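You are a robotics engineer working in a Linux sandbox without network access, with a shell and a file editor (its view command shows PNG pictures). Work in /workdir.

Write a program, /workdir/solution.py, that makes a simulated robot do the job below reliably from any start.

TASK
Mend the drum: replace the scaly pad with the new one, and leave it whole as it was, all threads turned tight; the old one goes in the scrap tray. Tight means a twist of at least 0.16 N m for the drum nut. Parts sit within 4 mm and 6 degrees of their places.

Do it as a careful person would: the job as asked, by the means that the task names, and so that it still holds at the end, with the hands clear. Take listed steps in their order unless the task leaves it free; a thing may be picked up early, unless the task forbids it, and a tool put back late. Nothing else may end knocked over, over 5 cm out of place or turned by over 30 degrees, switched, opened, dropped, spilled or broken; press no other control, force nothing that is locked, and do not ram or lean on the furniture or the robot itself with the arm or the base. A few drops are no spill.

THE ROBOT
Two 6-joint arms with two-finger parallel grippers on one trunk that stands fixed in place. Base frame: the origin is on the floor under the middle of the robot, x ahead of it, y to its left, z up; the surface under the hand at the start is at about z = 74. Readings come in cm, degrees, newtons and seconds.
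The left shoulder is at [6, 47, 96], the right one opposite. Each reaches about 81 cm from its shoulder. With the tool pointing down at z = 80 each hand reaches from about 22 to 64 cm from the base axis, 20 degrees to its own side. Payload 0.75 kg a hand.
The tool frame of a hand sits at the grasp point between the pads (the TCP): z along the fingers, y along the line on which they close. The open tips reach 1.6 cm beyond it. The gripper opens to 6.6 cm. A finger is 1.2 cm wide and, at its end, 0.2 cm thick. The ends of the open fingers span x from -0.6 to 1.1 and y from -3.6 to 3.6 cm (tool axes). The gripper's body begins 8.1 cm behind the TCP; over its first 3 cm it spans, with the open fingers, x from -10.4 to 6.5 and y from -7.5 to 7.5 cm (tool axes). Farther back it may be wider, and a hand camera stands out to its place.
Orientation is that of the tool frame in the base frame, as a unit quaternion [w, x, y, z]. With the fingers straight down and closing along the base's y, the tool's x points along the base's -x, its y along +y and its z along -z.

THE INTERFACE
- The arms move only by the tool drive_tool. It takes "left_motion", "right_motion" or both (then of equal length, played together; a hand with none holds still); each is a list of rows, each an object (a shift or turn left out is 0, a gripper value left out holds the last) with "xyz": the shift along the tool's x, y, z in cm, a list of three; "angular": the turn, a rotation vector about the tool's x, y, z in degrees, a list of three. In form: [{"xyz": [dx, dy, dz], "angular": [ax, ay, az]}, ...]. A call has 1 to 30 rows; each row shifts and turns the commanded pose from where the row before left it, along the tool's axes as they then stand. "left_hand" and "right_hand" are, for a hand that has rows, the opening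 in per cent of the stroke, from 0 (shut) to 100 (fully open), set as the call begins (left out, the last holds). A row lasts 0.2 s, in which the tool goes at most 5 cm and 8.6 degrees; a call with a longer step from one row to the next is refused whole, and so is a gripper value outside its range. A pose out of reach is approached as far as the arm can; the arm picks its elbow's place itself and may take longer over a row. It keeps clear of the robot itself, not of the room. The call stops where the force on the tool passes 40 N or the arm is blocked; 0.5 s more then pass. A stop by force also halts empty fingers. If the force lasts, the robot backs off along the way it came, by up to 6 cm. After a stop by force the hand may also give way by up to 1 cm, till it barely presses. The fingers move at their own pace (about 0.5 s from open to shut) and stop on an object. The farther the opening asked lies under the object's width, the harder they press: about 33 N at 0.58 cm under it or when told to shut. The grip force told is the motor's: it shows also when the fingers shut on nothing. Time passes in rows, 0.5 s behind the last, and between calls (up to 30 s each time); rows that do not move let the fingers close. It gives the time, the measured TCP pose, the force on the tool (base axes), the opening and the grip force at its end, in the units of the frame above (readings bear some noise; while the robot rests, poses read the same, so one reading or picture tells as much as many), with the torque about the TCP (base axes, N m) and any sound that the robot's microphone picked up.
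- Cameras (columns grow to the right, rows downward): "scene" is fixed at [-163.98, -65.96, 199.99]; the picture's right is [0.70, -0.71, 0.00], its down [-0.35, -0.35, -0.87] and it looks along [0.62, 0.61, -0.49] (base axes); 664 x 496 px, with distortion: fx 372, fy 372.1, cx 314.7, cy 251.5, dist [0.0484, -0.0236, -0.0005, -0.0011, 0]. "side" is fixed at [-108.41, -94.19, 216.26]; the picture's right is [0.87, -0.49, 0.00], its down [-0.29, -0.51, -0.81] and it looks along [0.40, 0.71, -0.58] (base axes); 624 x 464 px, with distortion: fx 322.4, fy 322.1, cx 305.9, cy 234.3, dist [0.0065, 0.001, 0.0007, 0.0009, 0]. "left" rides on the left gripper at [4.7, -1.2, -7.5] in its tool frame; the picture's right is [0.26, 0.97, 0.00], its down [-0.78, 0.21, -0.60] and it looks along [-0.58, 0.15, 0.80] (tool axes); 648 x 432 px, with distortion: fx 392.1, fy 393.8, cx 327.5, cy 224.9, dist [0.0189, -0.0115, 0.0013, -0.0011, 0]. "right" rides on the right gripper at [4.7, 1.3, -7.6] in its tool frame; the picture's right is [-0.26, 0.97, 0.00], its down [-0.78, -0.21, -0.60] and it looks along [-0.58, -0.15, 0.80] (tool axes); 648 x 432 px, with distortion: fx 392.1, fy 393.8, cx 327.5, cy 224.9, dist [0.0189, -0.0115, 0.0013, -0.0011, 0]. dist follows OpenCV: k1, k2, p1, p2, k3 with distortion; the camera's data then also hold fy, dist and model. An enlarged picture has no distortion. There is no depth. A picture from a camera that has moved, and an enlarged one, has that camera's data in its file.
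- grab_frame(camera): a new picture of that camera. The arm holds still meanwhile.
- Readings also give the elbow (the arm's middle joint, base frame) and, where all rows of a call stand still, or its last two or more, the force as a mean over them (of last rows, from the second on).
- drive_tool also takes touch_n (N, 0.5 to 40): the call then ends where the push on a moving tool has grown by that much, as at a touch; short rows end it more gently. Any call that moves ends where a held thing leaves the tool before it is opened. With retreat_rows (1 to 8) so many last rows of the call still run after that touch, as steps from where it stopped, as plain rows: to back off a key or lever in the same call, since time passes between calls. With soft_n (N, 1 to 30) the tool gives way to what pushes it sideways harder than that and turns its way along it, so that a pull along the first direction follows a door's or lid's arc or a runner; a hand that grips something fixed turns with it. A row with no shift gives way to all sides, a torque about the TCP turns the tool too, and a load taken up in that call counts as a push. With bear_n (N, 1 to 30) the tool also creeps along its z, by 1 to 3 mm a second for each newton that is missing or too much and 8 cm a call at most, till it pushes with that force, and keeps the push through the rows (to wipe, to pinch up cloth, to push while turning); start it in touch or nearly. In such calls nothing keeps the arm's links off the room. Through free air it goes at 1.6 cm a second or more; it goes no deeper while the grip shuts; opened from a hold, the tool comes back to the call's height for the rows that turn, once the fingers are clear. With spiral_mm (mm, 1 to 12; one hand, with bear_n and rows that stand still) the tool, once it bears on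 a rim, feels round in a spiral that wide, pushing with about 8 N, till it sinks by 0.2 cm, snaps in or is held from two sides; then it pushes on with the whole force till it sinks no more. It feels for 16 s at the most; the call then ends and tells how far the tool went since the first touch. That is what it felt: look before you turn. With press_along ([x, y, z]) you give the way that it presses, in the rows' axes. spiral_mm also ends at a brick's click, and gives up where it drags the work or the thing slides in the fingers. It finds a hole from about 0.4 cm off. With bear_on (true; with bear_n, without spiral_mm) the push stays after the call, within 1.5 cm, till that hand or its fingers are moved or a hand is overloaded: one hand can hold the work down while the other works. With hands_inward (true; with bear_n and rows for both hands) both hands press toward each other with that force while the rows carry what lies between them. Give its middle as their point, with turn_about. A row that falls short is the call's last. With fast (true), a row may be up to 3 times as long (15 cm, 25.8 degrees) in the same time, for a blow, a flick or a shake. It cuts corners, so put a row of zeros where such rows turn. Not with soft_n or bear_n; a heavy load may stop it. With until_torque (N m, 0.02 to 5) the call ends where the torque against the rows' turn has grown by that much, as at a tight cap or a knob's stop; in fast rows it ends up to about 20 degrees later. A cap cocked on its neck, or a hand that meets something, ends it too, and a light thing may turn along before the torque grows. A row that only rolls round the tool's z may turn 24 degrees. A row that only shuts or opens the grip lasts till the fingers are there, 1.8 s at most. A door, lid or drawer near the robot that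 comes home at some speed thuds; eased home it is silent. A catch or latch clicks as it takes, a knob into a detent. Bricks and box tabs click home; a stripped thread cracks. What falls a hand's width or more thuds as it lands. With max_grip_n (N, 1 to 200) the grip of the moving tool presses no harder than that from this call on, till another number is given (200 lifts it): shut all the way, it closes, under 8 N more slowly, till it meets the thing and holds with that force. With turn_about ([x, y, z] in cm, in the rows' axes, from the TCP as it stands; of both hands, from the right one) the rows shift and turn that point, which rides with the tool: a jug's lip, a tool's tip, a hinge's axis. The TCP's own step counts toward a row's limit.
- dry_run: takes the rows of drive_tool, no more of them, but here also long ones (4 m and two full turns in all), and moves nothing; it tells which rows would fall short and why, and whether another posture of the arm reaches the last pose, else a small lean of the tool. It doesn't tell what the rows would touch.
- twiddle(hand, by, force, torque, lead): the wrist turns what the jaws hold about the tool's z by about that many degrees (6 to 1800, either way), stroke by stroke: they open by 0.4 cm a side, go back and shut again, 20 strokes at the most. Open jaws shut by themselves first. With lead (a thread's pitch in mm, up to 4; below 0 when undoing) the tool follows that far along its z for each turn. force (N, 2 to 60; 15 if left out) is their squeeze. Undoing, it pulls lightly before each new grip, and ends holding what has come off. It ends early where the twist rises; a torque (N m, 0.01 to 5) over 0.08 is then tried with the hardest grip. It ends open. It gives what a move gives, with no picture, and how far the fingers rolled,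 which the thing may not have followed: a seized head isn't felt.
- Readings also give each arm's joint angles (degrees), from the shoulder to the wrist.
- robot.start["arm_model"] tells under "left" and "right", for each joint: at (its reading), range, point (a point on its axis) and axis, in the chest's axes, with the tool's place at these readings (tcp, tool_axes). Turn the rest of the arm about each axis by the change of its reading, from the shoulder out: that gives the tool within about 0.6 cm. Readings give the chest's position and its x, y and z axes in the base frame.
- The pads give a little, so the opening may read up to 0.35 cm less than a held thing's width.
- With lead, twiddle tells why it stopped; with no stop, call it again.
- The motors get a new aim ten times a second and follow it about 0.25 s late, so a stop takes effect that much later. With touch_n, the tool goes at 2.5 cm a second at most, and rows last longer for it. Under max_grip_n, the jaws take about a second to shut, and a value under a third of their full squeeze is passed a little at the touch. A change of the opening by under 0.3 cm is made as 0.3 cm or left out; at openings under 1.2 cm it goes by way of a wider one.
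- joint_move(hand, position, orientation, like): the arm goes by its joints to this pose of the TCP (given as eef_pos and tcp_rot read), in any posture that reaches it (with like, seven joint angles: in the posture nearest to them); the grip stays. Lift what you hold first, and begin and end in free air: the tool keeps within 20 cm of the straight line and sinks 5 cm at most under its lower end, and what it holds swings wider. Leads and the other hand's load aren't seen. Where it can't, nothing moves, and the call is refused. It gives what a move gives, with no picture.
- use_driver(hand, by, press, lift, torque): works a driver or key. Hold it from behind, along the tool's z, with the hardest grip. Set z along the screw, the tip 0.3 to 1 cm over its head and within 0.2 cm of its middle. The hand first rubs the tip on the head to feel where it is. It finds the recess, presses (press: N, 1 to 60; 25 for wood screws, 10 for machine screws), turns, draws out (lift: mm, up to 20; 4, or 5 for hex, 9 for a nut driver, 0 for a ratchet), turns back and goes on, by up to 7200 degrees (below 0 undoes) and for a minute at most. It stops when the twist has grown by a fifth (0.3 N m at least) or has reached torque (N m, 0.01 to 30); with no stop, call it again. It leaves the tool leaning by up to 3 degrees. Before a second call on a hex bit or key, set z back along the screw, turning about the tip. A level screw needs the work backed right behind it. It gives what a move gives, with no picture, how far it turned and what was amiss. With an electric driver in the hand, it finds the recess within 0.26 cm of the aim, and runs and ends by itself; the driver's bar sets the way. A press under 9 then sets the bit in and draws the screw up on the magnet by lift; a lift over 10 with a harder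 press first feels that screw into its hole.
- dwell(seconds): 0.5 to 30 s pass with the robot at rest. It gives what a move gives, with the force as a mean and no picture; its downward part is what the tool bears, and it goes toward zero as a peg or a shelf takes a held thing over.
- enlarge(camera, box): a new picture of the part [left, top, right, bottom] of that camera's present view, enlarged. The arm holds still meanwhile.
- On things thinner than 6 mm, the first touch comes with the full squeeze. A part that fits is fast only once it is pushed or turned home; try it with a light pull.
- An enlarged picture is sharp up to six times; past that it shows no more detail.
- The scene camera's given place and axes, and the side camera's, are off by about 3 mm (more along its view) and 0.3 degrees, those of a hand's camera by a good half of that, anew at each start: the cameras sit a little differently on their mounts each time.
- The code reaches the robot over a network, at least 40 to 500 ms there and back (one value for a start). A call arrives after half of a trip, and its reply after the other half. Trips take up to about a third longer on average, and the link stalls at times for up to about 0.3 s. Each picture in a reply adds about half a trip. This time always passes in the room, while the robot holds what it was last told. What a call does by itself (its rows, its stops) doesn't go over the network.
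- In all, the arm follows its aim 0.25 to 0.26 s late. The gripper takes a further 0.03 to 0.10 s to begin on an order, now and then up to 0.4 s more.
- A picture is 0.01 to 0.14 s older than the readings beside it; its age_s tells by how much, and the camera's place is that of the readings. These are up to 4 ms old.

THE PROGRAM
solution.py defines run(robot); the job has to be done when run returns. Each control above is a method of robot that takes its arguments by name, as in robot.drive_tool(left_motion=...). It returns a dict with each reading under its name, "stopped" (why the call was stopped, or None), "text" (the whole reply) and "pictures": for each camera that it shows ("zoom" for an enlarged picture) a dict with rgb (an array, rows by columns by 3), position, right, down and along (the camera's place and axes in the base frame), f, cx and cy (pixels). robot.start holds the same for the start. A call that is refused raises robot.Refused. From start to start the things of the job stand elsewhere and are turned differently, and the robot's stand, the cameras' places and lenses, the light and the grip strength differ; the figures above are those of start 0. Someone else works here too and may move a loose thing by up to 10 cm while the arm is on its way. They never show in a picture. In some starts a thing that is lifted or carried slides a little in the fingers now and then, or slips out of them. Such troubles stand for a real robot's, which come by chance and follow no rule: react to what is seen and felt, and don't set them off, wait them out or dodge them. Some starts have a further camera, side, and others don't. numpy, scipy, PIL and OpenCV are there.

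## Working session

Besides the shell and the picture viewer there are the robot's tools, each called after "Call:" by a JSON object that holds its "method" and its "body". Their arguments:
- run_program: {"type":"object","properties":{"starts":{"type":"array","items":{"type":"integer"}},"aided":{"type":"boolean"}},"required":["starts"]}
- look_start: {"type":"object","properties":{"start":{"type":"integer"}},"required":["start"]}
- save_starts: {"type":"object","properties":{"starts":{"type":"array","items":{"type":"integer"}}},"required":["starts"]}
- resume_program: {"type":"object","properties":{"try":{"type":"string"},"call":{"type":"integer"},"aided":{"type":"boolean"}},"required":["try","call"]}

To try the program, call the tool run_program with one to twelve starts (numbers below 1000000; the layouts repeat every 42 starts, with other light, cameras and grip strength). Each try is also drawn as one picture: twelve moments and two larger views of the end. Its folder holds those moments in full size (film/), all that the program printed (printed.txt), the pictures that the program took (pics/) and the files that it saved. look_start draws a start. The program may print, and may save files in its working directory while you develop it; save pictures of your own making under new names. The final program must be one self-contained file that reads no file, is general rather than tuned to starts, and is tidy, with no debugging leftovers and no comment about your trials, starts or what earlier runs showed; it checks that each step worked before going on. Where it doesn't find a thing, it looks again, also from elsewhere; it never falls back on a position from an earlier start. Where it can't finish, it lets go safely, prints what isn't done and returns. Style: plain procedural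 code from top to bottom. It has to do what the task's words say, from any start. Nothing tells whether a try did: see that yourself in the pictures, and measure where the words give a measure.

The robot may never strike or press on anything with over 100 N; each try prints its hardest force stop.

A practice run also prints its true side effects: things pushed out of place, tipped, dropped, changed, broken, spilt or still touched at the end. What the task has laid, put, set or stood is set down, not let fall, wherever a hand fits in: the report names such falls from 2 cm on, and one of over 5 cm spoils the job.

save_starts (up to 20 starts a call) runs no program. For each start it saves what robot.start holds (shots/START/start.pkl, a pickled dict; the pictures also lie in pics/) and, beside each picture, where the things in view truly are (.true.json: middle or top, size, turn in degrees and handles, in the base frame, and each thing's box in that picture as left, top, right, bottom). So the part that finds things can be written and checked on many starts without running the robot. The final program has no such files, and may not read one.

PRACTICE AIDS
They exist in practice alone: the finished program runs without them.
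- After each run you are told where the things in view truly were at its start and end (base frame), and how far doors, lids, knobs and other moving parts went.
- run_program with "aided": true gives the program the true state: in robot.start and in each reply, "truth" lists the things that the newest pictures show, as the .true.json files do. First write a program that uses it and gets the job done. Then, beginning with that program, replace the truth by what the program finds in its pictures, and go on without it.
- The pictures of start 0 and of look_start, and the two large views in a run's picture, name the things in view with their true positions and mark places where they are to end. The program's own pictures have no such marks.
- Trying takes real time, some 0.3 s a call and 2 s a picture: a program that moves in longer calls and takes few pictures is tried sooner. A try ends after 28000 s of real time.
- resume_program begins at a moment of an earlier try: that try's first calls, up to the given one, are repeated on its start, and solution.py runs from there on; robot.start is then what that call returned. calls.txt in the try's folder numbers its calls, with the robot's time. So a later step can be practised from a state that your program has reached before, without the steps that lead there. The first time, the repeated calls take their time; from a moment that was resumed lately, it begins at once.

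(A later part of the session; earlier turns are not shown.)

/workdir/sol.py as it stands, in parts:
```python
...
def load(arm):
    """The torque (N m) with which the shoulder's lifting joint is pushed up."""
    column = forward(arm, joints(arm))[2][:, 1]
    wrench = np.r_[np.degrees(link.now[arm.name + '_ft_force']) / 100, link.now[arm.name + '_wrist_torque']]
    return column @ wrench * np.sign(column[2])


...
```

```bash
cd /workdir && cat > tmp/unsc.py <<'E'
import sys,pickle,glob,numpy as np
np.set_printoptions(precision=2,suppress=True,linewidth=200)
for d in sys.argv[1:]:
    f=open('runs/%s/log.pkl'%d,'rb'); last=None; i=0; out=[]
    while True:
        try: n,name,k,r=pickle.load(f)
        except EOFError: break
        w=r.get('where',[])
        if name=='drive_tool' and 'unscrew' in w and w[-1]=='roll' and 'grip_nut' not in w and 'leave_nut' not in w:
            h='left' if 'left_motion' in k else 'right'; i+=1
            dp=np.array(r[h+'_eef_pos'])-last[h+'_eef_pos']
            out.append('  #%d c%d op %.2f->%.2f dp %s F0 %s %s'%(i,n,last[h+'_opening'],r[h+'_opening'],dp,np.array(last.get(h+'_mean force',[0,0,0])),(r['stopped'] or '')[:28]))
        if 'left_eef_pos' in r: last=r
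        if 'scrap_pad' in w: break
    print(d); print('\n'.join(out[5:]))
E
python3 tmp/unsc.py 036_start23 036_start26 036_start28 036_start30 054_start72 055_start81 055_start87 056_start5 056_start7 058_start6 058_start8
```

```text
036_start23
  #6 c117 op 2.77->2.69 dp [-0.02 -0.02  0.19] F0 [-1.4  2.3  0.3] 
  #7 c119 op 4.40->4.40 dp [ 0.17 -0.13  0.57] F0 [-1.15  2.17 -1.75] 
  #8 c123 op 2.80->2.77 dp [-0.19  0.05  0.14] F0 [ 6.14 -6.95  0.3 ] 
  #9 c125 op 4.37->4.37 dp [ 0.07 -0.1   0.38] F0 [ 0.52 -0.35 -1.84] 
  #10 c129 op 2.91->2.91 dp [-0.05 -0.13  0.08] F0 [-3.91  4.74 -0.45] 
  #11 c131 op 4.40->4.40 dp [ 0.03  0.12 -0.41] F0 [-4.15  5.35 -0.92] 
  #12 c136 op 2.72->2.69 dp [ 0.1  -0.14  0.29] F0 [-1.27  1.45 -0.31] 
  #13 c138 op 4.40->4.40 dp [0.05 0.05 0.13] F0 [ 1.24 -1.94 -0.73] 
  #14 c143 op 2.80->2.74 dp [-0.2  -0.04  0.07] F0 [-1.37  2.48  1.34] 
  #15 c145 op 4.34->4.34 dp [ 0.04 -0.18  0.06] F0 [-3.37  4.68 -1.48] 
  #16 c153 op 2.91->2.91 dp [ 0.06 -0.03  0.71] F0 [ 2.53 -3.02 -0.15] 
  #17 c155 op 4.40->4.40 dp [ 0.09 -0.14 -0.14] F0 [-3.21  4.67 -1.72] 
  #18 c162 op 2.74->0.00 dp [1.22 1.47 0.19] F0 [ 5.89 -8.3   0.88] stopped in row 6 (left hand)
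  #19 c170 op 4.40->4.40 dp [ 0.06 -0.01 -0.5 ] F0 [0 0 0] 
  #20 c174 op 2.77->2.74 dp [-0.03  0.11  0.11] F0 [ 2.13 -3.65  1.04] 
  #21 c176 op 4.34->4.34 dp [ 0.09 -0.11  1.07] F0 [ 5.19 -6.9   1.08] 
  #22 c179 op 2.91->2.91 dp [-0.03  0.    0.01] F0 [-2.05  2.85  1.12] 
  #23 c181 op 4.40->4.40 dp [-0.08  0.03  0.17] F0 [ 3.1  -4.12  1.16] 
  #24 c185 op 2.74->2.72 dp [-0.03 -0.11  0.08] F0 [ 1.17  0.11 -0.19] 
  #25 c187 op 4.42->4.42 dp [-0.13  0.04  0.32] F0 [ 3.68 -4.55  1.17] 
036_start26
  #6 c110 op 2.86->2.83 dp [0.1  0.06 0.05] F0 [-2.16  2.25 -0.42] 
  #7 c112 op 4.42->4.42 dp [ 0.04 -0.04  0.14] F0 [ 0.08  0.52 -1.59] 
  #8 c115 op 2.69->2.69 dp [0.08 0.08 0.11] F0 [ 0.1  -0.32  3.43] 
  #9 c117 op 4.40->4.40 dp [-0.1   0.04 -0.23] F0 [ 3.51 -3.16  1.4 ] 
  #10 c119 op 2.88->2.88 dp [0.09 0.07 0.1 ] F0 [-4.27  4.02 -0.13] 
  #11 c121 op 4.40->4.40 dp [-0.04 -0.03 -0.16] F0 [-0.19  0.61  0.03] 
  #12 c124 op 2.86->2.69 dp [ 0.02 -0.08  0.18] F0 [ 1.6  -1.73 -0.06] 
  #13 c126 op 4.40->4.40 dp [-0.07  0.01  0.23] F0 [-0.91  0.82 -0.4 ] 
  #14 c129 op 2.86->2.77 dp [-0.1  -0.08  0.07] F0 [-1.42  1.54  1.  ] 
  #15 c131 op 4.37->4.37 dp [ 0.   -0.01 -0.01] F0 [ 0.13 -0.04  0.64] 
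  #16 c134 op 2.91->2.91 dp [0.19 0.08 0.58] F0 [ 5.42 -5.06 -0.12] 
  #17 c136 op 4.40->4.40 dp [ 0.07 -0.01  0.08] F0 [ 3.42 -3.14  1.29] 
  #18 c140 op 2.72->0.00 dp [1.15 1.59 0.16] F0 [ 1.58 -0.42 -0.22] stopped in row 6 (left hand)
  #19 c148 op 4.40->4.40 dp [ 0.12 -0.04 -0.05] F0 [0 0 0] 
  #20 c156 op 2.77->2.72 dp [-0.17  0.03  0.28] F0 [ 6.66 -5.51  3.9 ] 
  #21 c158 op 4.42->4.42 dp [-0.06  0.02  0.01] F0 [ 4.45 -3.73  1.13] 
  #22 c162 op 2.91->2.91 dp [-0.11  0.05  0.05] F0 [ 0.15 -0.19  0.67] 
  #23 c164 op 4.40->4.40 dp [-0.02 -0.01 -0.1 ] F0 [ 1.81 -1.85  0.65] 
  #24 c166 op 2.74->2.74 dp [ 0.   -0.08  0.01] F0 [-4.28  4.32  0.25] 
  #25 c168 op 4.42->4.42 dp [ 0.04 -0.05  0.06] F0 [-2.6   2.63 -0.86] 
  #26 c174 op 2.74->2.74 dp [-0.16 -0.07  0.03] F0 [ 1.37 -1.44  3.19] 
  #27 c176 op 4.34->4.34 dp [ 0.02  0.   -0.19] F0 [-1.7   1.49 -1.11] 
036_start28
  #6 c105 op 2.77->2.73 dp [ 0.12 -0.08  0.06] F0 [ 0.42 -0.44  0.86] 
  #7 c107 op 4.33->4.33 dp [-0.07  0.03 -0.37] F0 [-4.12 -6.41 -1.23] 
  #8 c110 op 2.90->2.90 dp [ 0.   -0.14  0.45] F0 [ 4.05  5.48 -0.41] 
  #9 c112 op 4.40->4.40 dp [-0.02  0.05 -0.18] F0 [-0.71 -0.83 -2.06] 
  #10 c117 op 2.70->2.70 dp [ 0.   -0.09  0.15] F0 [ 2.82  3.42 -0.11] 
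  #11 c119 op 4.40->4.40 dp [-0.07 -0.06 -0.06] F0 [ 3.43  4.65 -0.39] 
  #12 c121 op 2.88->2.88 dp [-0.05 -0.07  0.2 ] F0 [1.5  1.88 0.06] 
  #13 c123 op 4.38->4.38 dp [-0.06 -0.06 -0.6 ] F0 [-3.28 -4.55 -3.06] 
  #14 c126 op 2.88->2.88 dp [0.02 0.08 0.15] F0 [-1.19 -1.94  1.22] 
  #15 c128 op 4.38->4.38 dp [-0.03  0.04 -0.11] F0 [-1.26 -1.95  0.13] 
  #16 c131 op 2.70->2.70 dp [-0.07 -0.18  0.48] F0 [2.5  3.95 0.34] 
  #17 c133 op 4.40->4.40 dp [-0.05  0.03  0.19] F0 [2.4  3.37 0.26] 
  #18 c141 op 2.85->2.85 dp [-0.01 -0.02  0.46] F0 [4.79 6.88 2.38] 
  #19 c143 op 4.35->4.35 dp [0.06 0.05 0.1 ] F0 [-1.44 -2.02 -0.76] 
  #20 c145 op 2.88->0.00 dp [ 0.62 -0.95  0.08] F0 [2.38 3.89 1.98] stopped in row 9 (right hand
  #21 c153 op 4.40->4.40 dp [-0.06  0.02 -0.32] F0 [0 0 0] 
  #22 c156 op 2.70->2.70 dp [-0.13 -0.16  0.07] F0 [5.08 6.39 0.82] 
  #23 c158 op 4.40->4.40 dp [-0.02 -0.02  0.16] F0 [ 0.88  1.46 -0.95] 
  #24 c161 op 2.88->2.88 dp [-0.03  0.05  0.01] F0 [-2.57 -3.46  1.26] 
  #25 c163 op 4.38->4.38 dp [-0.1  -0.19 -0.15] F0 [-0.46 -0.53  0.82] 
  #26 c166 op 2.75->2.75 dp [ 0.13 -0.1   0.35] F0 [3.97 6.85 0.18] 
  #27 c168 op 4.35->4.35 dp [0.1  0.16 0.5 ] F0 [ 0.22  0.46 -1.65] 
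036_start30
  #6 c108 op 2.84->2.84 dp [0.08 0.09 0.15] F0 [ 1.63 -1.73  0.24] 
  #7 c110 op 4.36->4.36 dp [ 0.04 -0.04  0.32] F0 [ 4.17 -4.71 -0.54] 
  #8 c113 op 2.70->2.70 dp [0.12 0.05 0.1 ] F0 [-0.36  1.54  1.81] 
  #9 c115 op 4.39->4.39 dp [-0.03 -0.06 -0.15] F0 [-2.38  3.48  0.03] 
  #10 c118 op 2.88->2.88 dp [-0.03 -0.11  0.19] F0 [ 0.79 -0.95 -0.36] 
  #11 c120 op 4.39->4.39 dp [-0.04 -0.01  0.34] F0 [ 5.54 -6.65  0.59] 
  #12 c123 op 2.84->2.84 dp [0.07 0.06 0.08] F0 [ 0.34 -1.    5.38] 
  #13 c125 op 4.36->4.36 dp [ 0.04  0.01 -0.13] F0 [ 2.49 -3.2   1.19] 
  #14 c128 op 2.70->2.70 dp [-0.13  0.08  0.2 ] F0 [ 4.89 -5.71  0.68] 
  #15 c130 op 4.39->4.39 dp [ 0.05 -0.11 -0.01] F0 [-0.21  0.55 -1.4 ] 
  #16 c137 op 2.88->2.88 dp [ 0.02 -0.04  0.37] F0 [ 2.65 -4.06  0.29] 
  #17 c139 op 4.39->4.39 dp [0.04 0.13 0.11] F0 [ 1.72 -2.18  0.75] 
  #18 c144 op 2.84->0.00 dp [1.37 1.46 0.06] F0 [-1.46  1.29  0.42] stopped in row 7 (left hand)
  #19 c152 op 4.39->4.39 dp [ 0.09  0.02 -0.14] F0 [0 0 0] 
  #20 c156 op 2.88->2.88 dp [-0.01 -0.04  0.2 ] F0 [ 2.35 -2.68  0.2 ] 
  #21 c158 op 4.36->4.36 dp [ 0.05 -0.04  0.24] F0 [ 3.14 -3.79  0.05] 
  #22 c161 op 2.70->2.70 dp [ 0.1   0.04 -0.02] F0 [-3.39  3.66  0.38] 
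  #23 c163 op 4.39->4.39 dp [-0.05  0.04 -0.1 ] F0 [-0.87  1.39  0.22] 
  #24 c167 op 2.88->2.88 dp [-0.02  0.18  0.3 ] F0 [ 3.04 -4.75  1.06] 
  #25 c169 op 4.39->4.39 dp [-0.07  0.15 -0.08] F0 [ 2.99 -3.4   0.74] 
054_start72
  #6 c126 op 2.76->2.70 dp [ 0.04 -0.17  0.18] F0 [-1.86  1.99 -0.41] 
  #7 c128 op 4.39->4.39 dp [0.08 0.   0.24] F0 [ 3.76 -4.19 -0.05] 
  #8 c133 op 2.76->2.73 dp [-0.05 -0.07  0.07] F0 [-0.52  0.29  1.63] 
  #9 c135 op 4.34->4.34 dp [-0.06  0.1  -0.25] F0 [-0.15  0.01  0.09] 
  #10 c137 op 2.91->2.91 dp [-0.04  0.05  0.1 ] F0 [-0.87  0.57  0.26] 
  #11 c139 op 4.39->4.39 dp [-0.01 -0.04  0.13] F0 [-2.84  3.64 -1.36] 
  #12 c143 op 2.70->2.70 dp [-0.05  0.04  0.07] F0 [ 0.06 -0.5  -0.47] 
  #13 c145 op 4.39->4.39 dp [0.06 0.02 0.41] F0 [ 6.42 -7.34  0.88] 
  #14 c148 op 2.86->2.86 dp [0.14 0.12 0.01] F0 [-3.62  4.83  0.41] 
  #15 c150 op 4.34->4.34 dp [ 0.08 -0.15 -0.36] F0 [-2.88  2.64 -1.09] 
  #16 c158 op 2.89->2.89 dp [0.03 0.05 0.05] F0 [-1.27  1.18  2.06] 
  #17 c160 op 4.39->4.39 dp [0.   0.09 0.02] F0 [-4.35  5.22 -1.32] 
  #18 c163 op 2.68->2.68 dp [-0.06 -0.02  0.6 ] F0 [ 2.42 -2.21  0.1 ] 
  #19 c165 op 4.39->4.39 dp [-0.03 -0.02 -0.21] F0 [-2.83  3.81 -2.13] 
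  #20 c168 op 2.86->0.00 dp [0.92 1.28 0.08] F0 [ 1.87 -1.52  5.11] stopped in row 8 (left hand)
  #21 c180 op 4.39->4.39 dp [ 0.06 -0.22 -0.04] F0 [0 0 0] 
  #22 c184 op 2.81->2.70 dp [0.02 0.08 0.36] F0 [ 3.74 -4.32 -0.16] 
  #23 c186 op 4.42->4.42 dp [ 0.1  -0.07 -0.12] F0 [ 0.38 -0.36 -0.77] 
  #24 c188 op 2.89->2.89 dp [0.06 0.05 0.38] F0 [ 4.57 -6.07  0.39] 
  #25 c190 op 4.39->4.39 dp [-0.04 -0.06 -0.09] F0 [-1.09  1.45 -1.31] 
  #26 c193 op 2.78->2.73 dp [ 0.01 -0.09  0.04] F0 [-3.8   4.79 -0.09] 
  #27 c195 op 4.42->4.42 dp [ 0.02  0.08 -0.55] F0 [-3.4   3.56 -1.29] 
055_start81
  #6 c115 op 2.86->2.86 dp [-0.06  0.    0.15] F0 [ 1.8  -2.11 -0.24] 
  #7 c117 op 4.36->4.36 dp [ 0.06 -0.01  0.29] F0 [ 2.57 -3.17 -1.42] 
  #8 c120 op 2.71->2.71 dp [0.01 0.01 0.09] F0 [-1.81  2.82  0.21] 
  #9 c122 op 4.40->4.40 dp [ 0.01  0.03 -0.26] F0 [-1.36  1.48  0.14] 
  #10 c124 op 2.88->2.88 dp [ 0.12 -0.01  0.14] F0 [ 0.91 -1.33  1.77] 
  #11 c126 op 4.40->4.40 dp [ 0.13 -0.13  0.2 ] F0 [ 0.39 -0.12  0.49] 
  #12 c131 op 2.75->2.71 dp [-0.11 -0.16  0.1 ] F0 [-0.52  1.43  0.3 ] 
  #13 c133 op 4.40->4.40 dp [-0.02  0.05 -0.01] F0 [ 0.84 -1.05 -0.04] 
  #14 c138 op 2.84->2.82 dp [0.   0.02 0.06] F0 [ 2.07 -3.39  0.75] 
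  #15 c140 op 4.42->4.42 dp [0.08 0.   0.01] F0 [ 0.14 -0.07 -0.65] 
  #16 c144 op 2.90->2.90 dp [-0.03 -0.08  0.22] F0 [ 3.44 -4.65  1.23] 
  #17 c146 op 4.40->4.40 dp [-0.04  0.03 -0.07] F0 [ 0.29  0.25 -1.26] 
  #18 c149 op 2.68->2.68 dp [0.09 0.02 0.02] F0 [-0.85  1.19  1.25] 
  #19 c151 op 4.40->4.40 dp [-0.11  0.11  0.01] F0 [ 1.33 -2.01  1.24] 
  #20 c153 op 2.86->2.86 dp [0.11 0.04 0.02] F0 [-1.24  1.44 -0.17] 
  #21 c155 op 4.38->4.38 dp [-0.01 -0.05  0.01] F0 [-3.02  4.08 -0.92] 
  #22 c179 op 4.40->4.40 dp [ 0.13 -0.06  0.09] F0 [0 0 0] 
  #23 c184 op 2.79->0.00 dp [1.3  1.3  0.16] F0 [ 4.23 -6.19  0.18] stopped in row 6 (left hand)
  #24 c196 op 4.40->4.40 dp [-0.11 -0.05  0.09] F0 [0 0 0] 
  #25 c199 op 2.77->2.71 dp [ 0.   -0.02  0.03] F0 [ 0.62 -0.75  2.14] 
  #26 c201 op 4.40->4.40 dp [ 0.03  0.08 -0.05] F0 [0.03 0.17 0.88] 
  #27 c207 op 2.90->2.90 dp [-0.01  0.02  0.02] F0 [-1.25  1.08  1.84] 
  #28 c209 op 4.40->4.40 dp [ 0.09  0.   -0.14] F0 [-2.43  2.92 -0.65] 
  #29 c211 op 2.71->2.71 dp [-0.02  0.    0.08] F0 [-1.01  0.62 -0.19] 
  #30 c213 op 4.40->4.40 dp [-0.13  0.18 -0.03] F0 [ 0.79 -0.96  0.29] 
055_start87
  #6 c119 op 2.89->2.89 dp [0.09 0.03 0.1 ] F0 [-1.6   1.44  1.02] 
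  #7 c121 op 4.40->4.40 dp [ 0.    0.1  -0.11] F0 [ 0.7  -0.89  1.97] 
  #8 c125 op 2.70->2.70 dp [0.04 0.03 0.09] F0 [-4.15  5.32 -0.28] 
  #9 c127 op 4.40->4.40 dp [ 0.07 -0.09 -0.09] F0 [-3.28  4.12 -0.71] 
  #10 c129 op 2.83->2.81 dp [-0.06 -0.13  0.06] F0 [-3.64  4.31  0.38] 
  #11 c131 op 4.40->4.40 dp [0.01 0.11 0.03] F0 [ 1.   -1.04  0.63] 
  #12 c133 op 2.89->2.89 dp [ 0.03 -0.02  0.11] F0 [ 0.77 -1.02  1.96] 
  #13 c135 op 4.37->4.37 dp [-0.03  0.06 -0.05] F0 [ 4.16 -4.49  2.12] 
  #14 c138 op 2.70->2.70 dp [0.   0.13 0.09] F0 [ 4.97 -5.55 -0.25] 
  #15 c140 op 4.40->4.40 dp [0.03 0.06 0.41] F0 [ 1.29 -1.27 -2.07] 
  #16 c143 op 2.86->2.86 dp [-0.01 -0.12  0.01] F0 [-0.37  0.24  2.82] 
  #17 c145 op 4.35->4.35 dp [ 0.03 -0.01 -0.22] F0 [ 0.25 -0.14  1.54] 
  #18 c148 op 2.83->2.78 dp [ 0.09 -0.07  0.36] F0 [ 1.62 -1.21  0.17] 
  #19 c150 op 4.35->4.35 dp [-0.04  0.07  0.56] F0 [ 6.53 -7.74  1.16] 
  #20 c156 op 2.75->0.00 dp [1.36 1.45 0.04] F0 [0.15 0.03 2.11] stopped in row 5 (left hand)
  #21 c168 op 4.40->4.40 dp [ 0.14 -0.04  0.04] F0 [0 0 0] 
  #22 c176 op 2.81->2.78 dp [-0.16  0.16  0.35] F0 [ 3.78 -4.2   1.77] 
  #23 c178 op 4.37->4.37 dp [ 0.    0.03 -0.3 ] F0 [ 0.96 -0.87  0.53] 
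  #24 c180 op 2.89->2.89 dp [0.07 0.08 0.35] F0 [ 0.09 -0.75  0.76] 
  #25 c182 op 4.40->4.40 dp [-0.01 -0.02 -0.01] F0 [-1.78  2.36 -0.58] 
  #26 c188 op 2.73->2.70 dp [-0.18  0.06  0.04] F0 [ 3.03 -4.16  0.82] 
  #27 c190 op 4.40->4.40 dp [-0.07  0.1   0.07] F0 [ 2.93 -3.31  0.33] 
056_start5
  #6 c113 op 2.89->2.85 dp [ 0.01 -0.05  0.16] F0 [ 1.11  0.7  -0.35] 
  #7 c115 op 4.37->4.37 dp [-0.14  0.06  0.23] F0 [0.89 1.44 0.31] 
  #8 c118 op 2.89->2.89 dp [-0.02  0.    0.12] F0 [-1.04 -2.54 -0.15] 
  #9 c120 op 4.37->4.37 dp [-0.02  0.08 -0.25] F0 [0.74 1.2  0.19] 
  #10 c128 op 2.69->2.69 dp [ 0.08 -0.07  0.11] F0 [-2.56 -3.24 -0.36] 
  #11 c130 op 4.41->4.41 dp [0.05 0.07 0.29] F0 [-2.6  -3.42 -1.91] 
  #12 c134 op 2.89->2.89 dp [ 0.04 -0.04  0.15] F0 [0.65 0.68 0.49] 
  #13 c136 op 4.37->4.37 dp [ 0.07  0.13 -0.19] F0 [-2.38 -3.27 -1.27] 
  #14 c139 op 2.89->2.69 dp [ 0.08 -0.02  0.21] F0 [1.78 1.92 0.11] 
  #15 c141 op 4.41->4.41 dp [-0.13  0.02 -0.03] F0 [-0.17 -0.26 -1.15] 
  #16 c143 op 2.85->2.85 dp [0.01 0.11 0.07] F0 [-1.71 -2.69 -0.36] 
  #17 c145 op 4.37->4.37 dp [-0.06  0.03 -0.21] F0 [ 0.4   0.44 -0.59] 
  #18 c147 op 2.89->2.89 dp [-0.09  0.06  0.37] F0 [2.18 2.23 0.23] 
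  #19 c149 op 4.37->4.37 dp [-0.06  0.04  0.06] F0 [1.57 2.27 0.06] 
  #20 c153 op 2.69->0.00 dp [-1.73  0.73  0.1 ] F0 [3.56 3.83 1.44] stopped in row 6 (right hand
  #21 c165 op 4.41->4.41 dp [ 0.09  0.07 -0.21] F0 [0 0 0] 
  #22 c172 op 2.69->2.69 dp [ 0.02 -0.01  0.3 ] F0 [3.59 5.06 0.09] 
  #23 c174 op 4.41->4.41 dp [-0.02  0.02  0.11] F0 [-1.45 -2.12 -0.74] 
  #24 c182 op 2.89->2.89 dp [-0.15  0.04  0.2 ] F0 [2.87 3.91 1.16] 
  #25 c184 op 4.37->4.37 dp [0.08 0.14 0.09] F0 [-1.98 -2.68 -1.  ] 
  #26 c187 op 2.89->2.89 dp [-0.02  0.01  0.04] F0 [2.09 2.61 1.05] 
  #27 c189 op 4.37->4.37 dp [0.08 0.04 0.17] F0 [-3.33 -4.6  -1.58] 
056_start7
  #6 c121 op 2.85->2.70 dp [ 0.04 -0.03  0.26] F0 [-1.6   2.47 -0.52] 
  #7 c123 op 4.40->4.40 dp [-0.02 -0.01  0.17] F0 [-1.45  2.1  -2.23] 
  #8 c131 op 2.85->2.77 dp [-0.06 -0.04  0.11] F0 [ 1.63 -2.29  4.2 ] 
  #9 c133 op 4.38->4.38 dp [ 0.07 -0.03 -0.14] F0 [-1.86  2.7  -0.22] 
  #10 c136 op 2.90->2.90 dp [-0.17  0.01  0.27] F0 [ 3.89 -5.15 -0.3 ] 
  #11 c138 op 4.40->4.40 dp [ 0.22 -0.22  0.6 ] F0 [ 0.95 -1.16 -1.72] 
  #12 c143 op 2.70->2.70 dp [ 0.1  -0.01  0.15] F0 [-1.07  0.76 -0.47] 
  #13 c145 op 4.40->4.40 dp [ 0.03 -0.01  0.05] F0 [ 3.23 -3.84 -0.25] 
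  #14 c149 op 2.88->2.88 dp [-0.06  0.03  0.12] F0 [ 2.07 -2.24  0.13] 
  #15 c151 op 4.38->4.38 dp [0.04 0.   0.39] F0 [ 3.02 -3.41 -0.99] 
  #16 c155 op 2.85->2.73 dp [ 0.06 -0.14  0.81] F0 [ 5.81 -6.96  0.91] 
  #17 c157 op 4.42->4.42 dp [0.07 0.01 0.  ] F0 [ 0.12 -0.4  -0.19] 
  #18 c160 op 2.80->0.00 dp [ 1.37  1.66 -0.03] F0 [-2.89  3.3   1.36] stopped in row 6 (left hand)
  #19 c172 op 4.40->4.40 dp [ 0.09 -0.04  0.01] F0 [0 0 0] 
  #20 c178 op 2.75->2.73 dp [ 0.1  -0.15  0.72] F0 [-0.06  0.2  -0.48] 
  #21 c180 op 4.42->4.42 dp [ 0.06 -0.08 -0.42] F0 [-0.66  1.2  -0.96] 
  #22 c184 op 2.90->0.00 dp [ 1.35  1.17 -0.06] F0 [-4.55  5.16  0.  ] stopped in row 7 (left hand)
  #23 c196 op 4.40->4.40 dp [ 0.1  -0.07 -0.3 ] F0 [0 0 0] 
  #24 c200 op 2.88->2.88 dp [0.05 0.08 0.14] F0 [ 1.99 -2.88  0.46] 
  #25 c202 op 4.38->4.38 dp [-0.01  0.01 -0.07] F0 [ 1.68 -2.24 -1.02] 
  #26 c206 op 2.70->2.70 dp [0.14 0.01 0.02] F0 [-2.86  2.9  -1.28] 
  #27 c208 op 4.40->4.40 dp [-0.07  0.09  0.13] F0 [ 1.67 -2.34  0.13] 
  #28 c212 op 2.88->2.88 dp [-0.01 -0.09  0.15] F0 [ 0.71 -0.71 -0.71] 
  #29 c214 op 4.38->4.38 dp [-0.01 -0.03  0.11] F0 [ 5.47 -6.02  0.96] 
058_start6
  #6 c198 op 2.82->2.73 dp [0.06 0.06 0.09] F0 [-1.52 -2.41 -0.35] 
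  #7 c200 op 4.44->4.44 dp [ 0.05 -0.01  0.31] F0 [-0.14  0.06 -1.3 ] 
  #8 c204 op 2.91->2.91 dp [-0.17 -0.06  0.12] F0 [4.68 6.43 0.09] 
  #9 c206 op 4.41->4.41 dp [ 0.02 -0.06 -0.11] F0 [-0.25  0.36 -1.69] 
  #10 c208 op 2.70->2.70 dp [0.05 0.12 0.02] F0 [-1.98 -2.29  0.34] 
  #11 c210 op 4.41->4.41 dp [0.06 0.08 0.04] F0 [-1.47 -1.83 -1.9 ] 
  #12 c214 op 2.88->2.88 dp [-0.11  0.07  0.14] F0 [ 0.52  1.   -0.06] 
  #13 c216 op 4.38->4.38 dp [0.05 0.02 0.36] F0 [ 2.55  3.99 -0.26] 
  #14 c224 op 2.79->2.70 dp [ 0.21 -0.09  0.09] F0 [-0.9   0.05  1.2 ] 
  #15 c226 op 4.41->4.41 dp [0.05 0.03 0.22] F0 [-0.38 -0.42 -0.29] 
  #16 c234 op 2.76->2.76 dp [ 0.09 -0.02  0.09] F0 [-4.11 -5.57 -0.35] 
  #17 c236 op 4.35->4.35 dp [ 0.01  0.16 -0.21] F0 [-3.82 -5.44 -1.4 ] 
  #18 c240 op 2.91->2.91 dp [ 0.09 -0.02  0.43] F0 [-2.46 -3.09 -0.29] 
  #19 c242 op 4.41->4.41 dp [ 0.02  0.07 -0.08] F0 [-1.11 -1.62 -0.49] 
  #20 c249 op 2.73->0.00 dp [-1.92  0.75  0.25] F0 [ 3.47  4.53 -0.15] stopped in row 6 (right hand
  #21 c261 op 4.41->4.41 dp [ 0.12  0.02 -0.21] F0 [0 0 0] 
  #22 c265 op 2.79->2.73 dp [ 0.12 -0.01  0.37] F0 [3.01 4.03 0.07] 
  #23 c267 op 4.35->4.35 dp [0.09 0.11 0.01] F0 [ 0.21  0.37 -1.24] 
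  #24 c270 op 2.91->2.91 dp [-0.08 -0.02  0.05] F0 [3.11 5.04 2.45] 
  #25 c272 op 4.41->4.41 dp [0.06 0.12 0.19] F0 [-1.05 -0.98 -1.34] 
  #26 c280 op 2.73->2.73 dp [ 0.21 -0.12 -0.01] F0 [-1.32 -1.71 -0.5 ] 
  #27 c282 op 4.41->4.41 dp [ 0.01  0.09 -0.06] F0 [-2.46 -3.24 -1.16] 
  #28 c290 op 2.76->2.73 dp [0.05 0.02 0.2 ] F0 [ 4.15  5.72 -0.29] 
  #29 c292 op 4.35->4.35 dp [ 0.07 -0.02  0.16] F0 [ 1.13  1.48 -1.33] 
058_start8
  #6 c122 op 2.87->2.86 dp [-0.02  0.    0.08] F0 [-1.14  0.8   0.1 ] 
  #7 c124 op 4.34->4.34 dp [0.   0.03 0.21] F0 [ 1.89 -2.42  0.43] 
  #8 c126 op 2.70->2.70 dp [-0.09  0.02  0.12] F0 [ 3.54 -4.58  2.34] 
  #9 c128 op 4.40->4.40 dp [ 0.08 -0.05 -0.03] F0 [-2.24  2.73 -1.07] 
  #10 c130 op 2.88->2.88 dp [0.05 0.02 0.16] F0 [-0.4  -0.14  1.37] 
  #11 c132 op 4.40->4.40 dp [ 0.09 -0.1  -0.03] F0 [-1.76  2.07 -0.66] 
  #12 c134 op 2.79->2.70 dp [-0.1  -0.1   0.12] F0 [ 3.82 -4.55  1.9 ] 
  #13 c136 op 4.40->4.40 dp [-0.02  0.1   0.17] F0 [ 3.12 -3.92  0.74] 
  #14 c138 op 2.86->2.84 dp [0.14 0.05 0.13] F0 [-0.1  -0.86  2.7 ] 
  #15 c140 op 4.34->4.34 dp [-0.04  0.04 -0.31] F0 [ 2.29 -2.11  0.97] 
  #16 c145 op 2.88->2.88 dp [ 0.11 -0.13  0.22] F0 [-3.08  4.12 -0.61] 
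  #17 c147 op 4.40->4.40 dp [-0.07 -0.01  0.09] F0 [ 0.13  0.21 -0.91] 
  #18 c155 op 2.70->2.70 dp [ 0.07 -0.08  0.94] F0 [-0.1  -0.03 -0.46] 
  #19 c157 op 4.40->4.40 dp [-0.11  0.08 -0.17] F0 [ 2.14 -2.36  0.65] 
  #20 c162 op 2.86->0.00 dp [1.14 0.83 0.27] F0 [ 2.26 -2.85  2.58] stopped in row 10 (left hand
  #21 c174 op 4.40->4.40 dp [-0.05 -0.15 -0.39] F0 [0 0 0] 
  #22 c180 op 2.81->0.00 dp [1.21 1.14 0.28] F0 [ 5.47 -7.37  0.27] stopped in row 5 (left hand)
  #23 c192 op 4.35->4.35 dp [ 0.08 -0.2  -0.11] F0 [0 0 0] 
  #24 c198 op 2.83->0.00 dp [0.72 1.45 0.08] F0 [-2.56  3.38  0.15] stopped in row 7 (left hand)
  #25 c210 op 4.38->4.38 dp [ 0.19 -0.07 -0.03] F0 [0 0 0] 
  #26 c215 op 2.88->2.88 dp [-0.04  0.19  0.15] F0 [ 1.8  -1.25  0.64] 
  #27 c217 op 4.40->4.40 dp [-0.09  0.05  0.09] F0 [ 0.56 -0.54  0.26] 
  #28 c225 op 2.81->2.81 dp [0.04 0.   0.05] F0 [-1.5   2.19 -0.33] 
  #29 c227 op 4.42->4.42 dp [ 0.04 -0.08 -0.08] F0 [-2.78  3.71 -1.58] 
  #30 c233 op 2.72->2.72 dp [-0.09  0.1   0.06] F0 [ 0.97 -1.58  1.49] 
  #31 c235 op 4.41->4.41 dp [-0.07  0.08 -0.37] F0 [ 0.89 -0.97  0.84] 
```

```bash
cd /workdir && ls src && cat src/d_calib.py src/e_survey.py
```

```text
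a_head.py
b_arm.py
c_eye.py
d_calib.py
e_survey.py
f_parts.py
g_fallen.py
h_fasten.py
i_pads.py
j_job.py

# ---------------------------------------------------------------- calibration

def note_sighting(arm, view, wheel):
    arm.sightings.append((view.q, view.rot.T @ (wheel.p - view.tcp), view.rot.T @ wheel.rot[:, 2]))


def sighted(arm, sighting, offset):
    """The wheel's foot and axis by one sighting, if the joints read wrong by offset."""
    q, foot, axis = sighting
    p, rot, _ = forward(arm, q + offset)
    return p + rot @ foot, rot @ axis


def fit_offsets(arms):
    """Find the errors of the joint readings that make all sightings show one upright wheel."""
    def misses(x):
        result = [x[2:] / 1.8]
        for arm, offset in zip(arms, x[2:].reshape(-1, 6)):
            for sighting in arm.sightings:
                foot, axis = sighted(arm, sighting, offset)
                result += [(foot - [x[0], x[1], WHEEL.seat]) / .1, axis[:2] / .006]
        return np.concatenate(result)

    first = sighted(arms[0], arms[0].sightings[0], arms[0].offset)[0]
    x = least_squares(misses, np.r_[first[:2], np.zeros(6 * len(arms))], loss='soft_l1', f_scale=2).x
    for arm, offset in zip(arms, x[2:].reshape(-1, 6)):
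        arm.offset = offset
        arm.drum = sighted(arm, arm.sightings[-1], offset)[0]
    return misses(x)


def view_from(arm, target, pitch, distance, swing=0):
    """Look at target from that distance, with the fingers raised by at least pitch."""
    ray = arm.eye_axes @ [0, -.2, .98]
    for pitch in range(pitch, 65, 3):
        rot = pointing(bearing(arm, target) + swing, pitch)
        p = target - rot @ (distance * ray + arm.eye)
        if stretch(arm, p, rot) < 57.5:
            break
    try:
        go_over(arm, p, rot, opening=STROKE)
    except OutOfReach:
        pass
    return look(arm)


def find_drum(arms, arm):
    """Search the table for the drum's wheel, and calibrate the arm on a first view of it."""
    gazes = [other.drum for other in arms if other.drum is not None]
    gazes += [np.array([x, y, WHEEL.seat]) for x, y in ((41, 0), (41, -15), (41, 15), (30, 0), (54, 0))]
    for gaze in gazes:
        view = view_from(arm, gaze, 0, 36)
        wheel = locate(view, WHEEL, gaze, 16, UNKNOWN, stack(ORDER[1:], []))
        if wheel and wheel.seen > .6:
            note_sighting(arm, view, wheel)
            fit_offsets([other for other in arms if other.sightings])
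            return
    raise Trouble('the drum was not found')


def calibrate(arms, arm):
    rest_of_stack = stack(ORDER[1:], [])
    arm.sightings, arm.offset = [], np.zeros(6)
    find_drum(arms, arm)
    for pitch, distance, swing in ((24, 25, 0), (5, 27, -30 * arm.side), (5, 27, 30 * arm.side), (0, 24, 0)):
        view = view_from(arm, arm.drum + 1.2 * UP, pitch, distance, swing)
        wheel = locate(view, WHEEL, arm.drum, 4, UNKNOWN, rest_of_stack)
        if wheel:
            note_sighting(arm, view, wheel)
            fit_offsets([other for other in arms if other.sightings])
    if len(arm.sightings) < 3:
        raise Trouble('the %s arm could not be calibrated' % arm.name)



# ---------------------------------------------------------------- the surroundings

def bare_table(views, centre):
    """A map round centre: its places, and how far from each the smooth, bare table top goes on."""
    bare, rough = False, False
    for view in views:
        places, colours, free = plan(view, centre, 24, .5)
        free = cv2.erode(free.astype(np.uint8), np.ones((3, 3)), borderValue=0) > 0
        shades, tints = np.log(colours + 4), tint(colours)
        slope = np.hypot(cv2.Sobel(shades, cv2.CV_32F, 1, 0), cv2.Sobel(shades, cv2.CV_32F, 0, 1)).max(2) / 8
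        near = free & (np.linalg.norm(places - centre, axis=2) < 11) & (np.linalg.norm(tints - TABLE_TINT, axis=2) < .4)
        usual = np.median(tints[near], axis=0) if near.any() else TABLE_TINT
        bare = bare | free & (np.linalg.norm(tints - usual, axis=2) < .08)
        rough = rough | free & (slope > .014)
    return places, .5 * cv2.distanceTransform(cv2.medianBlur(np.uint8(bare & ~rough), 3), cv2.DIST_L2, 5)


def choose_places(arm, parts, margin=3.5):
    """Give each part a free place on the table beside the board, with that margin if there is so much.
    Where none is seen, the parts keep the places they have."""
    centre = at_height(arm.drum + [0, 52 * arm.side, 0], TABLE)
    views = []
    for swing in (-12, 12, 0, -25, 25):
        target = at_height(arm.shoulder + 36 * heading(bearing(arm, centre) + swing), TABLE)
        views.append(view_from(arm, target, -10, 40))
        places, room = bare_table(views, centre)
        away = np.linalg.norm((places - arm.shoulder)[..., :2], axis=2)
        room *= (places[..., 0] > 31) & (away > 28) & (away < 50) & (np.linalg.norm((places - PAD.place)[..., :2], axis=2) > 18)
        for other in ORDER:
            if other not in parts:
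                taken = other.home if other.home is not None and off_axle(arm, other.place) < 4 else other.place
                room = np.minimum(room, np.linalg.norm(places - taken, axis=2) - other.face[0] - 1)
        chosen = []
        for part in sorted(parts, key=lambda part: -part.face[0]):
            size = part.face[0]
            score = np.minimum(room - size, margin) - .04 * np.abs(away - 31 - 2 * size)
            best = np.unravel_index(score.argmax(), score.shape)
            if room[best] > size + 2:
                chosen.append((part, places[best]))
            room = np.minimum(room, np.linalg.norm(places - places[best], axis=2) - size - 1)
        if len(views) > 1 and len(chosen) == len(parts):
            for part, place in chosen:
                part.home = place
            return
    if any(part.home is None for part in parts):
        raise Trouble('there is no free place on the table for the parts')


def seek(arm, part, foot, radius, shape=None, play=ON_TABLE):
    """Find an upright part near a place, looking from further sides if need be. None if it isn't there."""
    distance = 20 + 2.6 * part.face[0]
    for x, y in ((0, 0), (0, 1), (0, -1), (1, 0), (-1, 0), (1, 1), (1, -1)):
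        target = foot + part.face[1] * UP + .6 * radius * np.array([x, y, 0])
        found = locate(view_from(arm, target, 0, distance), part, foot, radius, play, shape)
        if found and found.seen > .55:
            return found


def search(arm, part, *where, **how):
    found = seek(arm, part, *where, **how)
    if not found:
        raise Trouble('the %s was not found' % part.name)
    return found


def find_tray(arm):
    """Make the middle of the scrap tray's floor the old pad's home. If that pad now hides it, the home stays."""
    for x, y in ((0, 26), (0, 33), (0, 19), (7, 26), (-7, 26)):
        centre = at_height(arm.drum + [x, y * arm.side, 0], BOARD + 2.2)
        places, colours, free = plan(view_from(arm, centre, -5, 42), centre, 26, .4)
        red = np.uint8(free & (np.linalg.norm(tint(colours) - TRAY_TINT, axis=2) < .42))
        count, labels, stats, _ = cv2.connectedComponentsWithStats(cv2.morphologyEx(red, cv2.MORPH_OPEN, np.ones((3, 3))))
        if count > 1:
            patch = places[labels == 1 + stats[1:, cv2.CC_STAT_AREA].argmax()]
            middle, size, _ = cv2.minAreaRect(patch[:, :2].astype(np.float32))
            if 16.5 < min(size) and max(size) < 22:
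                OLD_PAD.home = at_height(middle, BOARD + .4)
                return
    if OLD_PAD.home is None:
        raise Trouble('the scrap tray was not found')
```

```bash
cd /workdir && cat src/g_fallen.py
```

```text
# ---------------------------------------------------------------- parts that have fallen

def length(part):
    return part.solids[-1][2]


def blobs(view, part, centre, radius):
    """Places on the level plane through centre where something of the part's size and colour stands out."""
    size = part.face[0]
    places, colours, free = plan(view, centre, radius + 3 * size, size / 5)
    inner = cv2.GaussianBlur(colours, (0, 0), 3)
    contrast = np.log((inner + 4) / (cv2.medianBlur(np.uint8(colours), 27) + 4.))
    contrast = contrast.min(2) if part is BUSH else np.linalg.norm(contrast - contrast.mean(2, keepdims=True), axis=2)
    score = contrast * np.exp(-.5 * ((tint(inner) - part.tint) ** 2).sum(2) / .3 ** 2)
    score *= free & (np.linalg.norm(places - centre, axis=2) < radius)
    peaks = (score == cv2.dilate(score, np.ones((11, 11)))) & (score > max(.03, .4 * score.max()))
    return places[peaks][np.argsort(-score[peaks])[:3]]


def end_for_end(views, fits):
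    """Whether fits of the bush are the wrong way round. It is a cap, and its dark hole belongs at its foot."""
    holes, facings = [0], []
    for view, found in zip(views, fits):
        ray = view.eye - found.p
        facings.append(found.rot[:, 2] @ ray / np.linalg.norm(ray))
        size = 2 * int(.4 * view.focal[0] / np.linalg.norm(ray)) + 1
        shade = 2 * np.log(cv2.GaussianBlur(view.image.mean(2), (0, 0), 1.5) + 4)
        dips = cv2.morphologyEx(shade, cv2.MORPH_BLACKHAT, cv2.getStructuringElement(cv2.MORPH_ELLIPSE, (size, size)))
        end = project(view, found.p + length(BUSH) * found.rot[:, 2] * (facings[-1] > 0))
        holes.append((abs(facings[-1]) > .2) * sample(dips, end + size / 12 * ROUND_ABOUT[None, :, :2]).max())
    return (max(holes) > .5) == (max(facings, key=abs) > 0)


def fit_ways(view, part, middle):
    """For each way in which a part can stand or lie, its best fit to the blobs near middle."""
    ways = [UPRIGHT] + [turn([180, 0, 0])] * (part is NUT)
    ways += [turn(yaw * UP) @ turn([0, 90, 0]) for yaw in range(0, 360 if part is NUT else 180, 30)]
    nearer = at_height(view.eye - middle, 0) / np.linalg.norm((view.eye - middle)[:2])
    starts = [blob + shift * nearer for blob in blobs(view, part, middle, 2.5)[:2] for shift in (0, .5, 1)]
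    return [best_of(fit([view], part, start - length(part) / 2 * rot[:, 2], rot, FALLEN, (20, 14, 9, 6, 4, 3, 2))
                    for start in starts) for rot in ways if starts]


def centre_of(part, found):
    return found.p + length(part) / 2 * found.rot[:, 2]


def likeness(view, part, found):
    """The share of a fitted outline that lies on edges, less how far the colour within it is off the part's."""
    within = .75 * (found.p + rims(part) @ found.rot.T) + .25 * centre_of(part, found)
    return found.support - np.median(np.linalg.norm(tint(sample(view.image, project(view, within)[None])) - part.tint, axis=2))


def triangulate(views, centres, lowest):
    """The place, not under the height lowest, at which several views put a thing, or None if they disagree.
    Each view tells the direction better than the distance."""
    rays = [(centre - view.eye) / np.linalg.norm(centre - view.eye) for centre, view in zip(centres, views)]
    weights = [np.eye(3) - .9 * np.outer(ray, ray) for ray in rays]
    place = np.linalg.solve(sum(weights), sum(weight @ centre for weight, centre in zip(weights, centres)))
    if all(np.linalg.norm(weight @ (centre - place)) < .7 for weight, centre in zip(weights, centres)):
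        return place + max(lowest - place[2], 0) * sum(rays) / sum(rays)[2]


def examine(arm, part, middle):
    """Look at a blob enlarged, from several sides. Gives the part's foot and axes, or None if it isn't that."""
    views, rows = [], []
    for swing in (0, -35, 35, -70, 70):
        view = zoom(arm, view_from(arm, middle, 0, 41, swing), middle, 6)
        row = fit_ways(view, part, middle)
        if row and likeness(view, part, best_of(row)) > part.likeness:
            views.append(view)
            rows.append(row)
            middle = centre_of(part, best_of(row))
        if len(views) == 3 or swing == 35 and not views:
            break
    if len(views) < 2:
        return None
    fits = max(zip(*rows), key=lambda fits: sum(found.merit for found in fits))
    found, floor = best_of(fits), TABLE if off_board(arm, middle) > -.8 else BOARD
    height = length(part) / 2 if abs(found.rot[2, 2]) > .7 else part.face[0]
    middle = triangulate(views, [centre_of(part, each) for each in fits], floor + height)
    if middle is None:
        return None
    if part is BUSH and end_for_end(views, fits):
        found.rot = found.rot @ turn([180, 0, 0])
    found.p = middle - length(part) / 2 * found.rot[:, 2]
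    return found


def in_reach(arm, place, margin):
    return np.linalg.norm((place - arm.shoulder)[:2]) < 60 + margin and STAND[0] - margin < place[0] < 60 + margin


def hunt(arm, part):
    """Search ever farther round the place where a part was last, and first on top of what stands near it."""
    if part is WHEEL:
        return search(arm, part, at_height(part.place, TABLE), 13)
    tops = [thing.place + (thing.face[1] + .7) * UP for thing in (WHEEL, PAD, OLD_PAD) if off_axle(arm, thing.place) > 2]
    tops.append(on_axle(arm, WHEEL.seat + WHEEL.face[1] + .7))
    areas = [(top, 7.5, 0) for top in tops if np.linalg.norm((top - part.place)[:2]) < 12 and top[2] > TABLE + 5]
    shifts = ROUND_ABOUT[np.r_[0, 0, 0:5, 8:12, 6:8, 12:14]]
    areas += [(at_height(part.place + 11 * shift, BOARD + .2), 16, (0, 55, -55)[number % 3])
              for number, shift in enumerate(shifts)]
    tried = []
    for gaze, radius, swing in areas:
        if not in_reach(arm, gaze, 5):
            continue
        for middle in blobs(view_from(arm, gaze, -10, 40, swing), part, gaze, radius):
            if in_reach(arm, middle, 1) and all(np.linalg.norm(middle - other) > 1 for other in tried):
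                tried.append(middle)
                found = examine(arm, part, middle)
                if found:
                    return found
    raise Astray('the %s was not found' % part.name)


def grasps(arm, point, axis):
    """Ways to take a part that has this axis, those first that tip it farthest toward upright: the
    hand's heading, and its pitch at taking and at leaving."""
    if abs(axis[2]) < .5:
        top = np.degrees(np.arctan2(axis[1], axis[0]))
        raising, lowering, tips = [top], [top + 180], (70, 55)
        others = [top + 90, top - 90], [top + swing for swing in range(0, 360, 15) if swing % 90]
    else:
        swings = sorted(range(-165, 181, 15), key=lambda swing: abs(abs(swing) - 85))
        raising = lowering = [bearing(arm, point) + swing for swing in swings]
        others, tips = [], [88] if axis[2] < 0 else []
    ways = []
    for tip in tips:
        ways += [(yaw, 46 - tip, 46) for yaw in raising] + [(yaw, tip - 42, -42) for yaw in lowering]
    for yaws in (raising + lowering, *others):
        ways += [(yaw, pitch, pitch) for pitch in (0, 25, -20, 40, -35) for yaw in yaws]
    return ways


def rescue_route(arm, part, point, axis):
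    """The hand's poses down to a part that is to be gripped at point, and down to its free place."""
    def room(way):
        return min(.5, finger_room(arm, part, point - pointing(*way[:2]) @ PINCH, pointing(*way[:2])))

    start = pose(arm)
    above = part.home + 11 * UP, pointing(bearing(arm, part.home), 0)
    height = part.pinch if axis[2] > .5 else part.face[0]
    for yaw, first, last in sorted(grasps(arm, point, axis), key=room, reverse=True):
        take = pointing(yaw, first)
        p, back = point - take @ PINCH, -take[:, 2]
        to_part = [start, (at_height(p + 7 * back, start[0][2]), take), (p + 7 * back, take), (p + 2.5 * back, take), (p, take)]
        if min(min(clearance(arm, part, *step) - 1, finger_room(arm, part, *step) + .3) for step in to_part) < 0:
            continue
        for side in (90, -90):
            leave = pointing(bearing(arm, part.home) + side, last)
            to_home = [above, (above[0], leave), (part.home + (height + 1.5) * UP - leave @ PINCH, leave)]
            if clearance(arm, part, *to_home[-1]) > 1 and can_go(arm, to_part + to_part[::-1] + to_home):
                return to_part, to_home
    raise Astray('the %s lies where it cannot be gripped' % part.name)


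def rescue(arm, part, found):
    """Bring a part that lies askew or in a tight spot to a free place, and tip it toward upright on the way."""
    height = part.pinch if found.rot[2, 2] > .5 else length(part) / 2 - .15 * (found.rot[2, 2] < -.5)
    point = found.p + height * found.rot[:, 2]
    choose_places(arm, [part], 8)
    nearest = min(np.linalg.norm((point - other)[:2]) for other in (arm.drum, PAD.place, OLD_PAD.place))
    crowded = nearest < 20 or point[0] < STAND[0] + 8
    above = at_height(point, PIN_TOP + 4 if crowded else TABLE + 13)
    for pitch in sorted(range(-40, 61, 5), key=abs):
        rot = pointing(bearing(arm, point), pitch)
        if 27 < stretch(arm, above, rot) < 56:
            break
    go_over(arm, above, rot, opening=part.width + 2)
    to_part, to_home = rescue_route(arm, part, point, found.rot[:, 2])
    for p, rot in to_part[1:-1]:
        reach(arm, p, rot, 1.5)
    view = look(arm)
    found = refit(blurred(view), part, found.p, found.rot, ON_TABLE, .5 * ROUND_ABOUT[1:14])
    if found:
        found = refit(view, part, found.p, found.rot, ON_TABLE, []) or found
        settle(arm, found.p + height * found.rot[:, 2] - rot @ PINCH, rot, .1, .12, 8)
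        if link.now['stopped']:
            raise Trouble('something is in the way beside the %s' % part.name)
        close_on(arm, part, found.p, by_ends=abs(found.rot[2, 2]) < .5)
    for p, rot in to_part[2::-1]:
        reach(arm, p, rot, 1.5)
    if found:
        go_over(arm, *to_home[0])
        for p, rot in to_home[1:]:
            reach(arm, p, rot, 1.5)
        dive(arm, 3.)
        let_go(arm)
        for p, rot in to_home[1::-1]:
            reach(arm, p, rot, 1.5)
```

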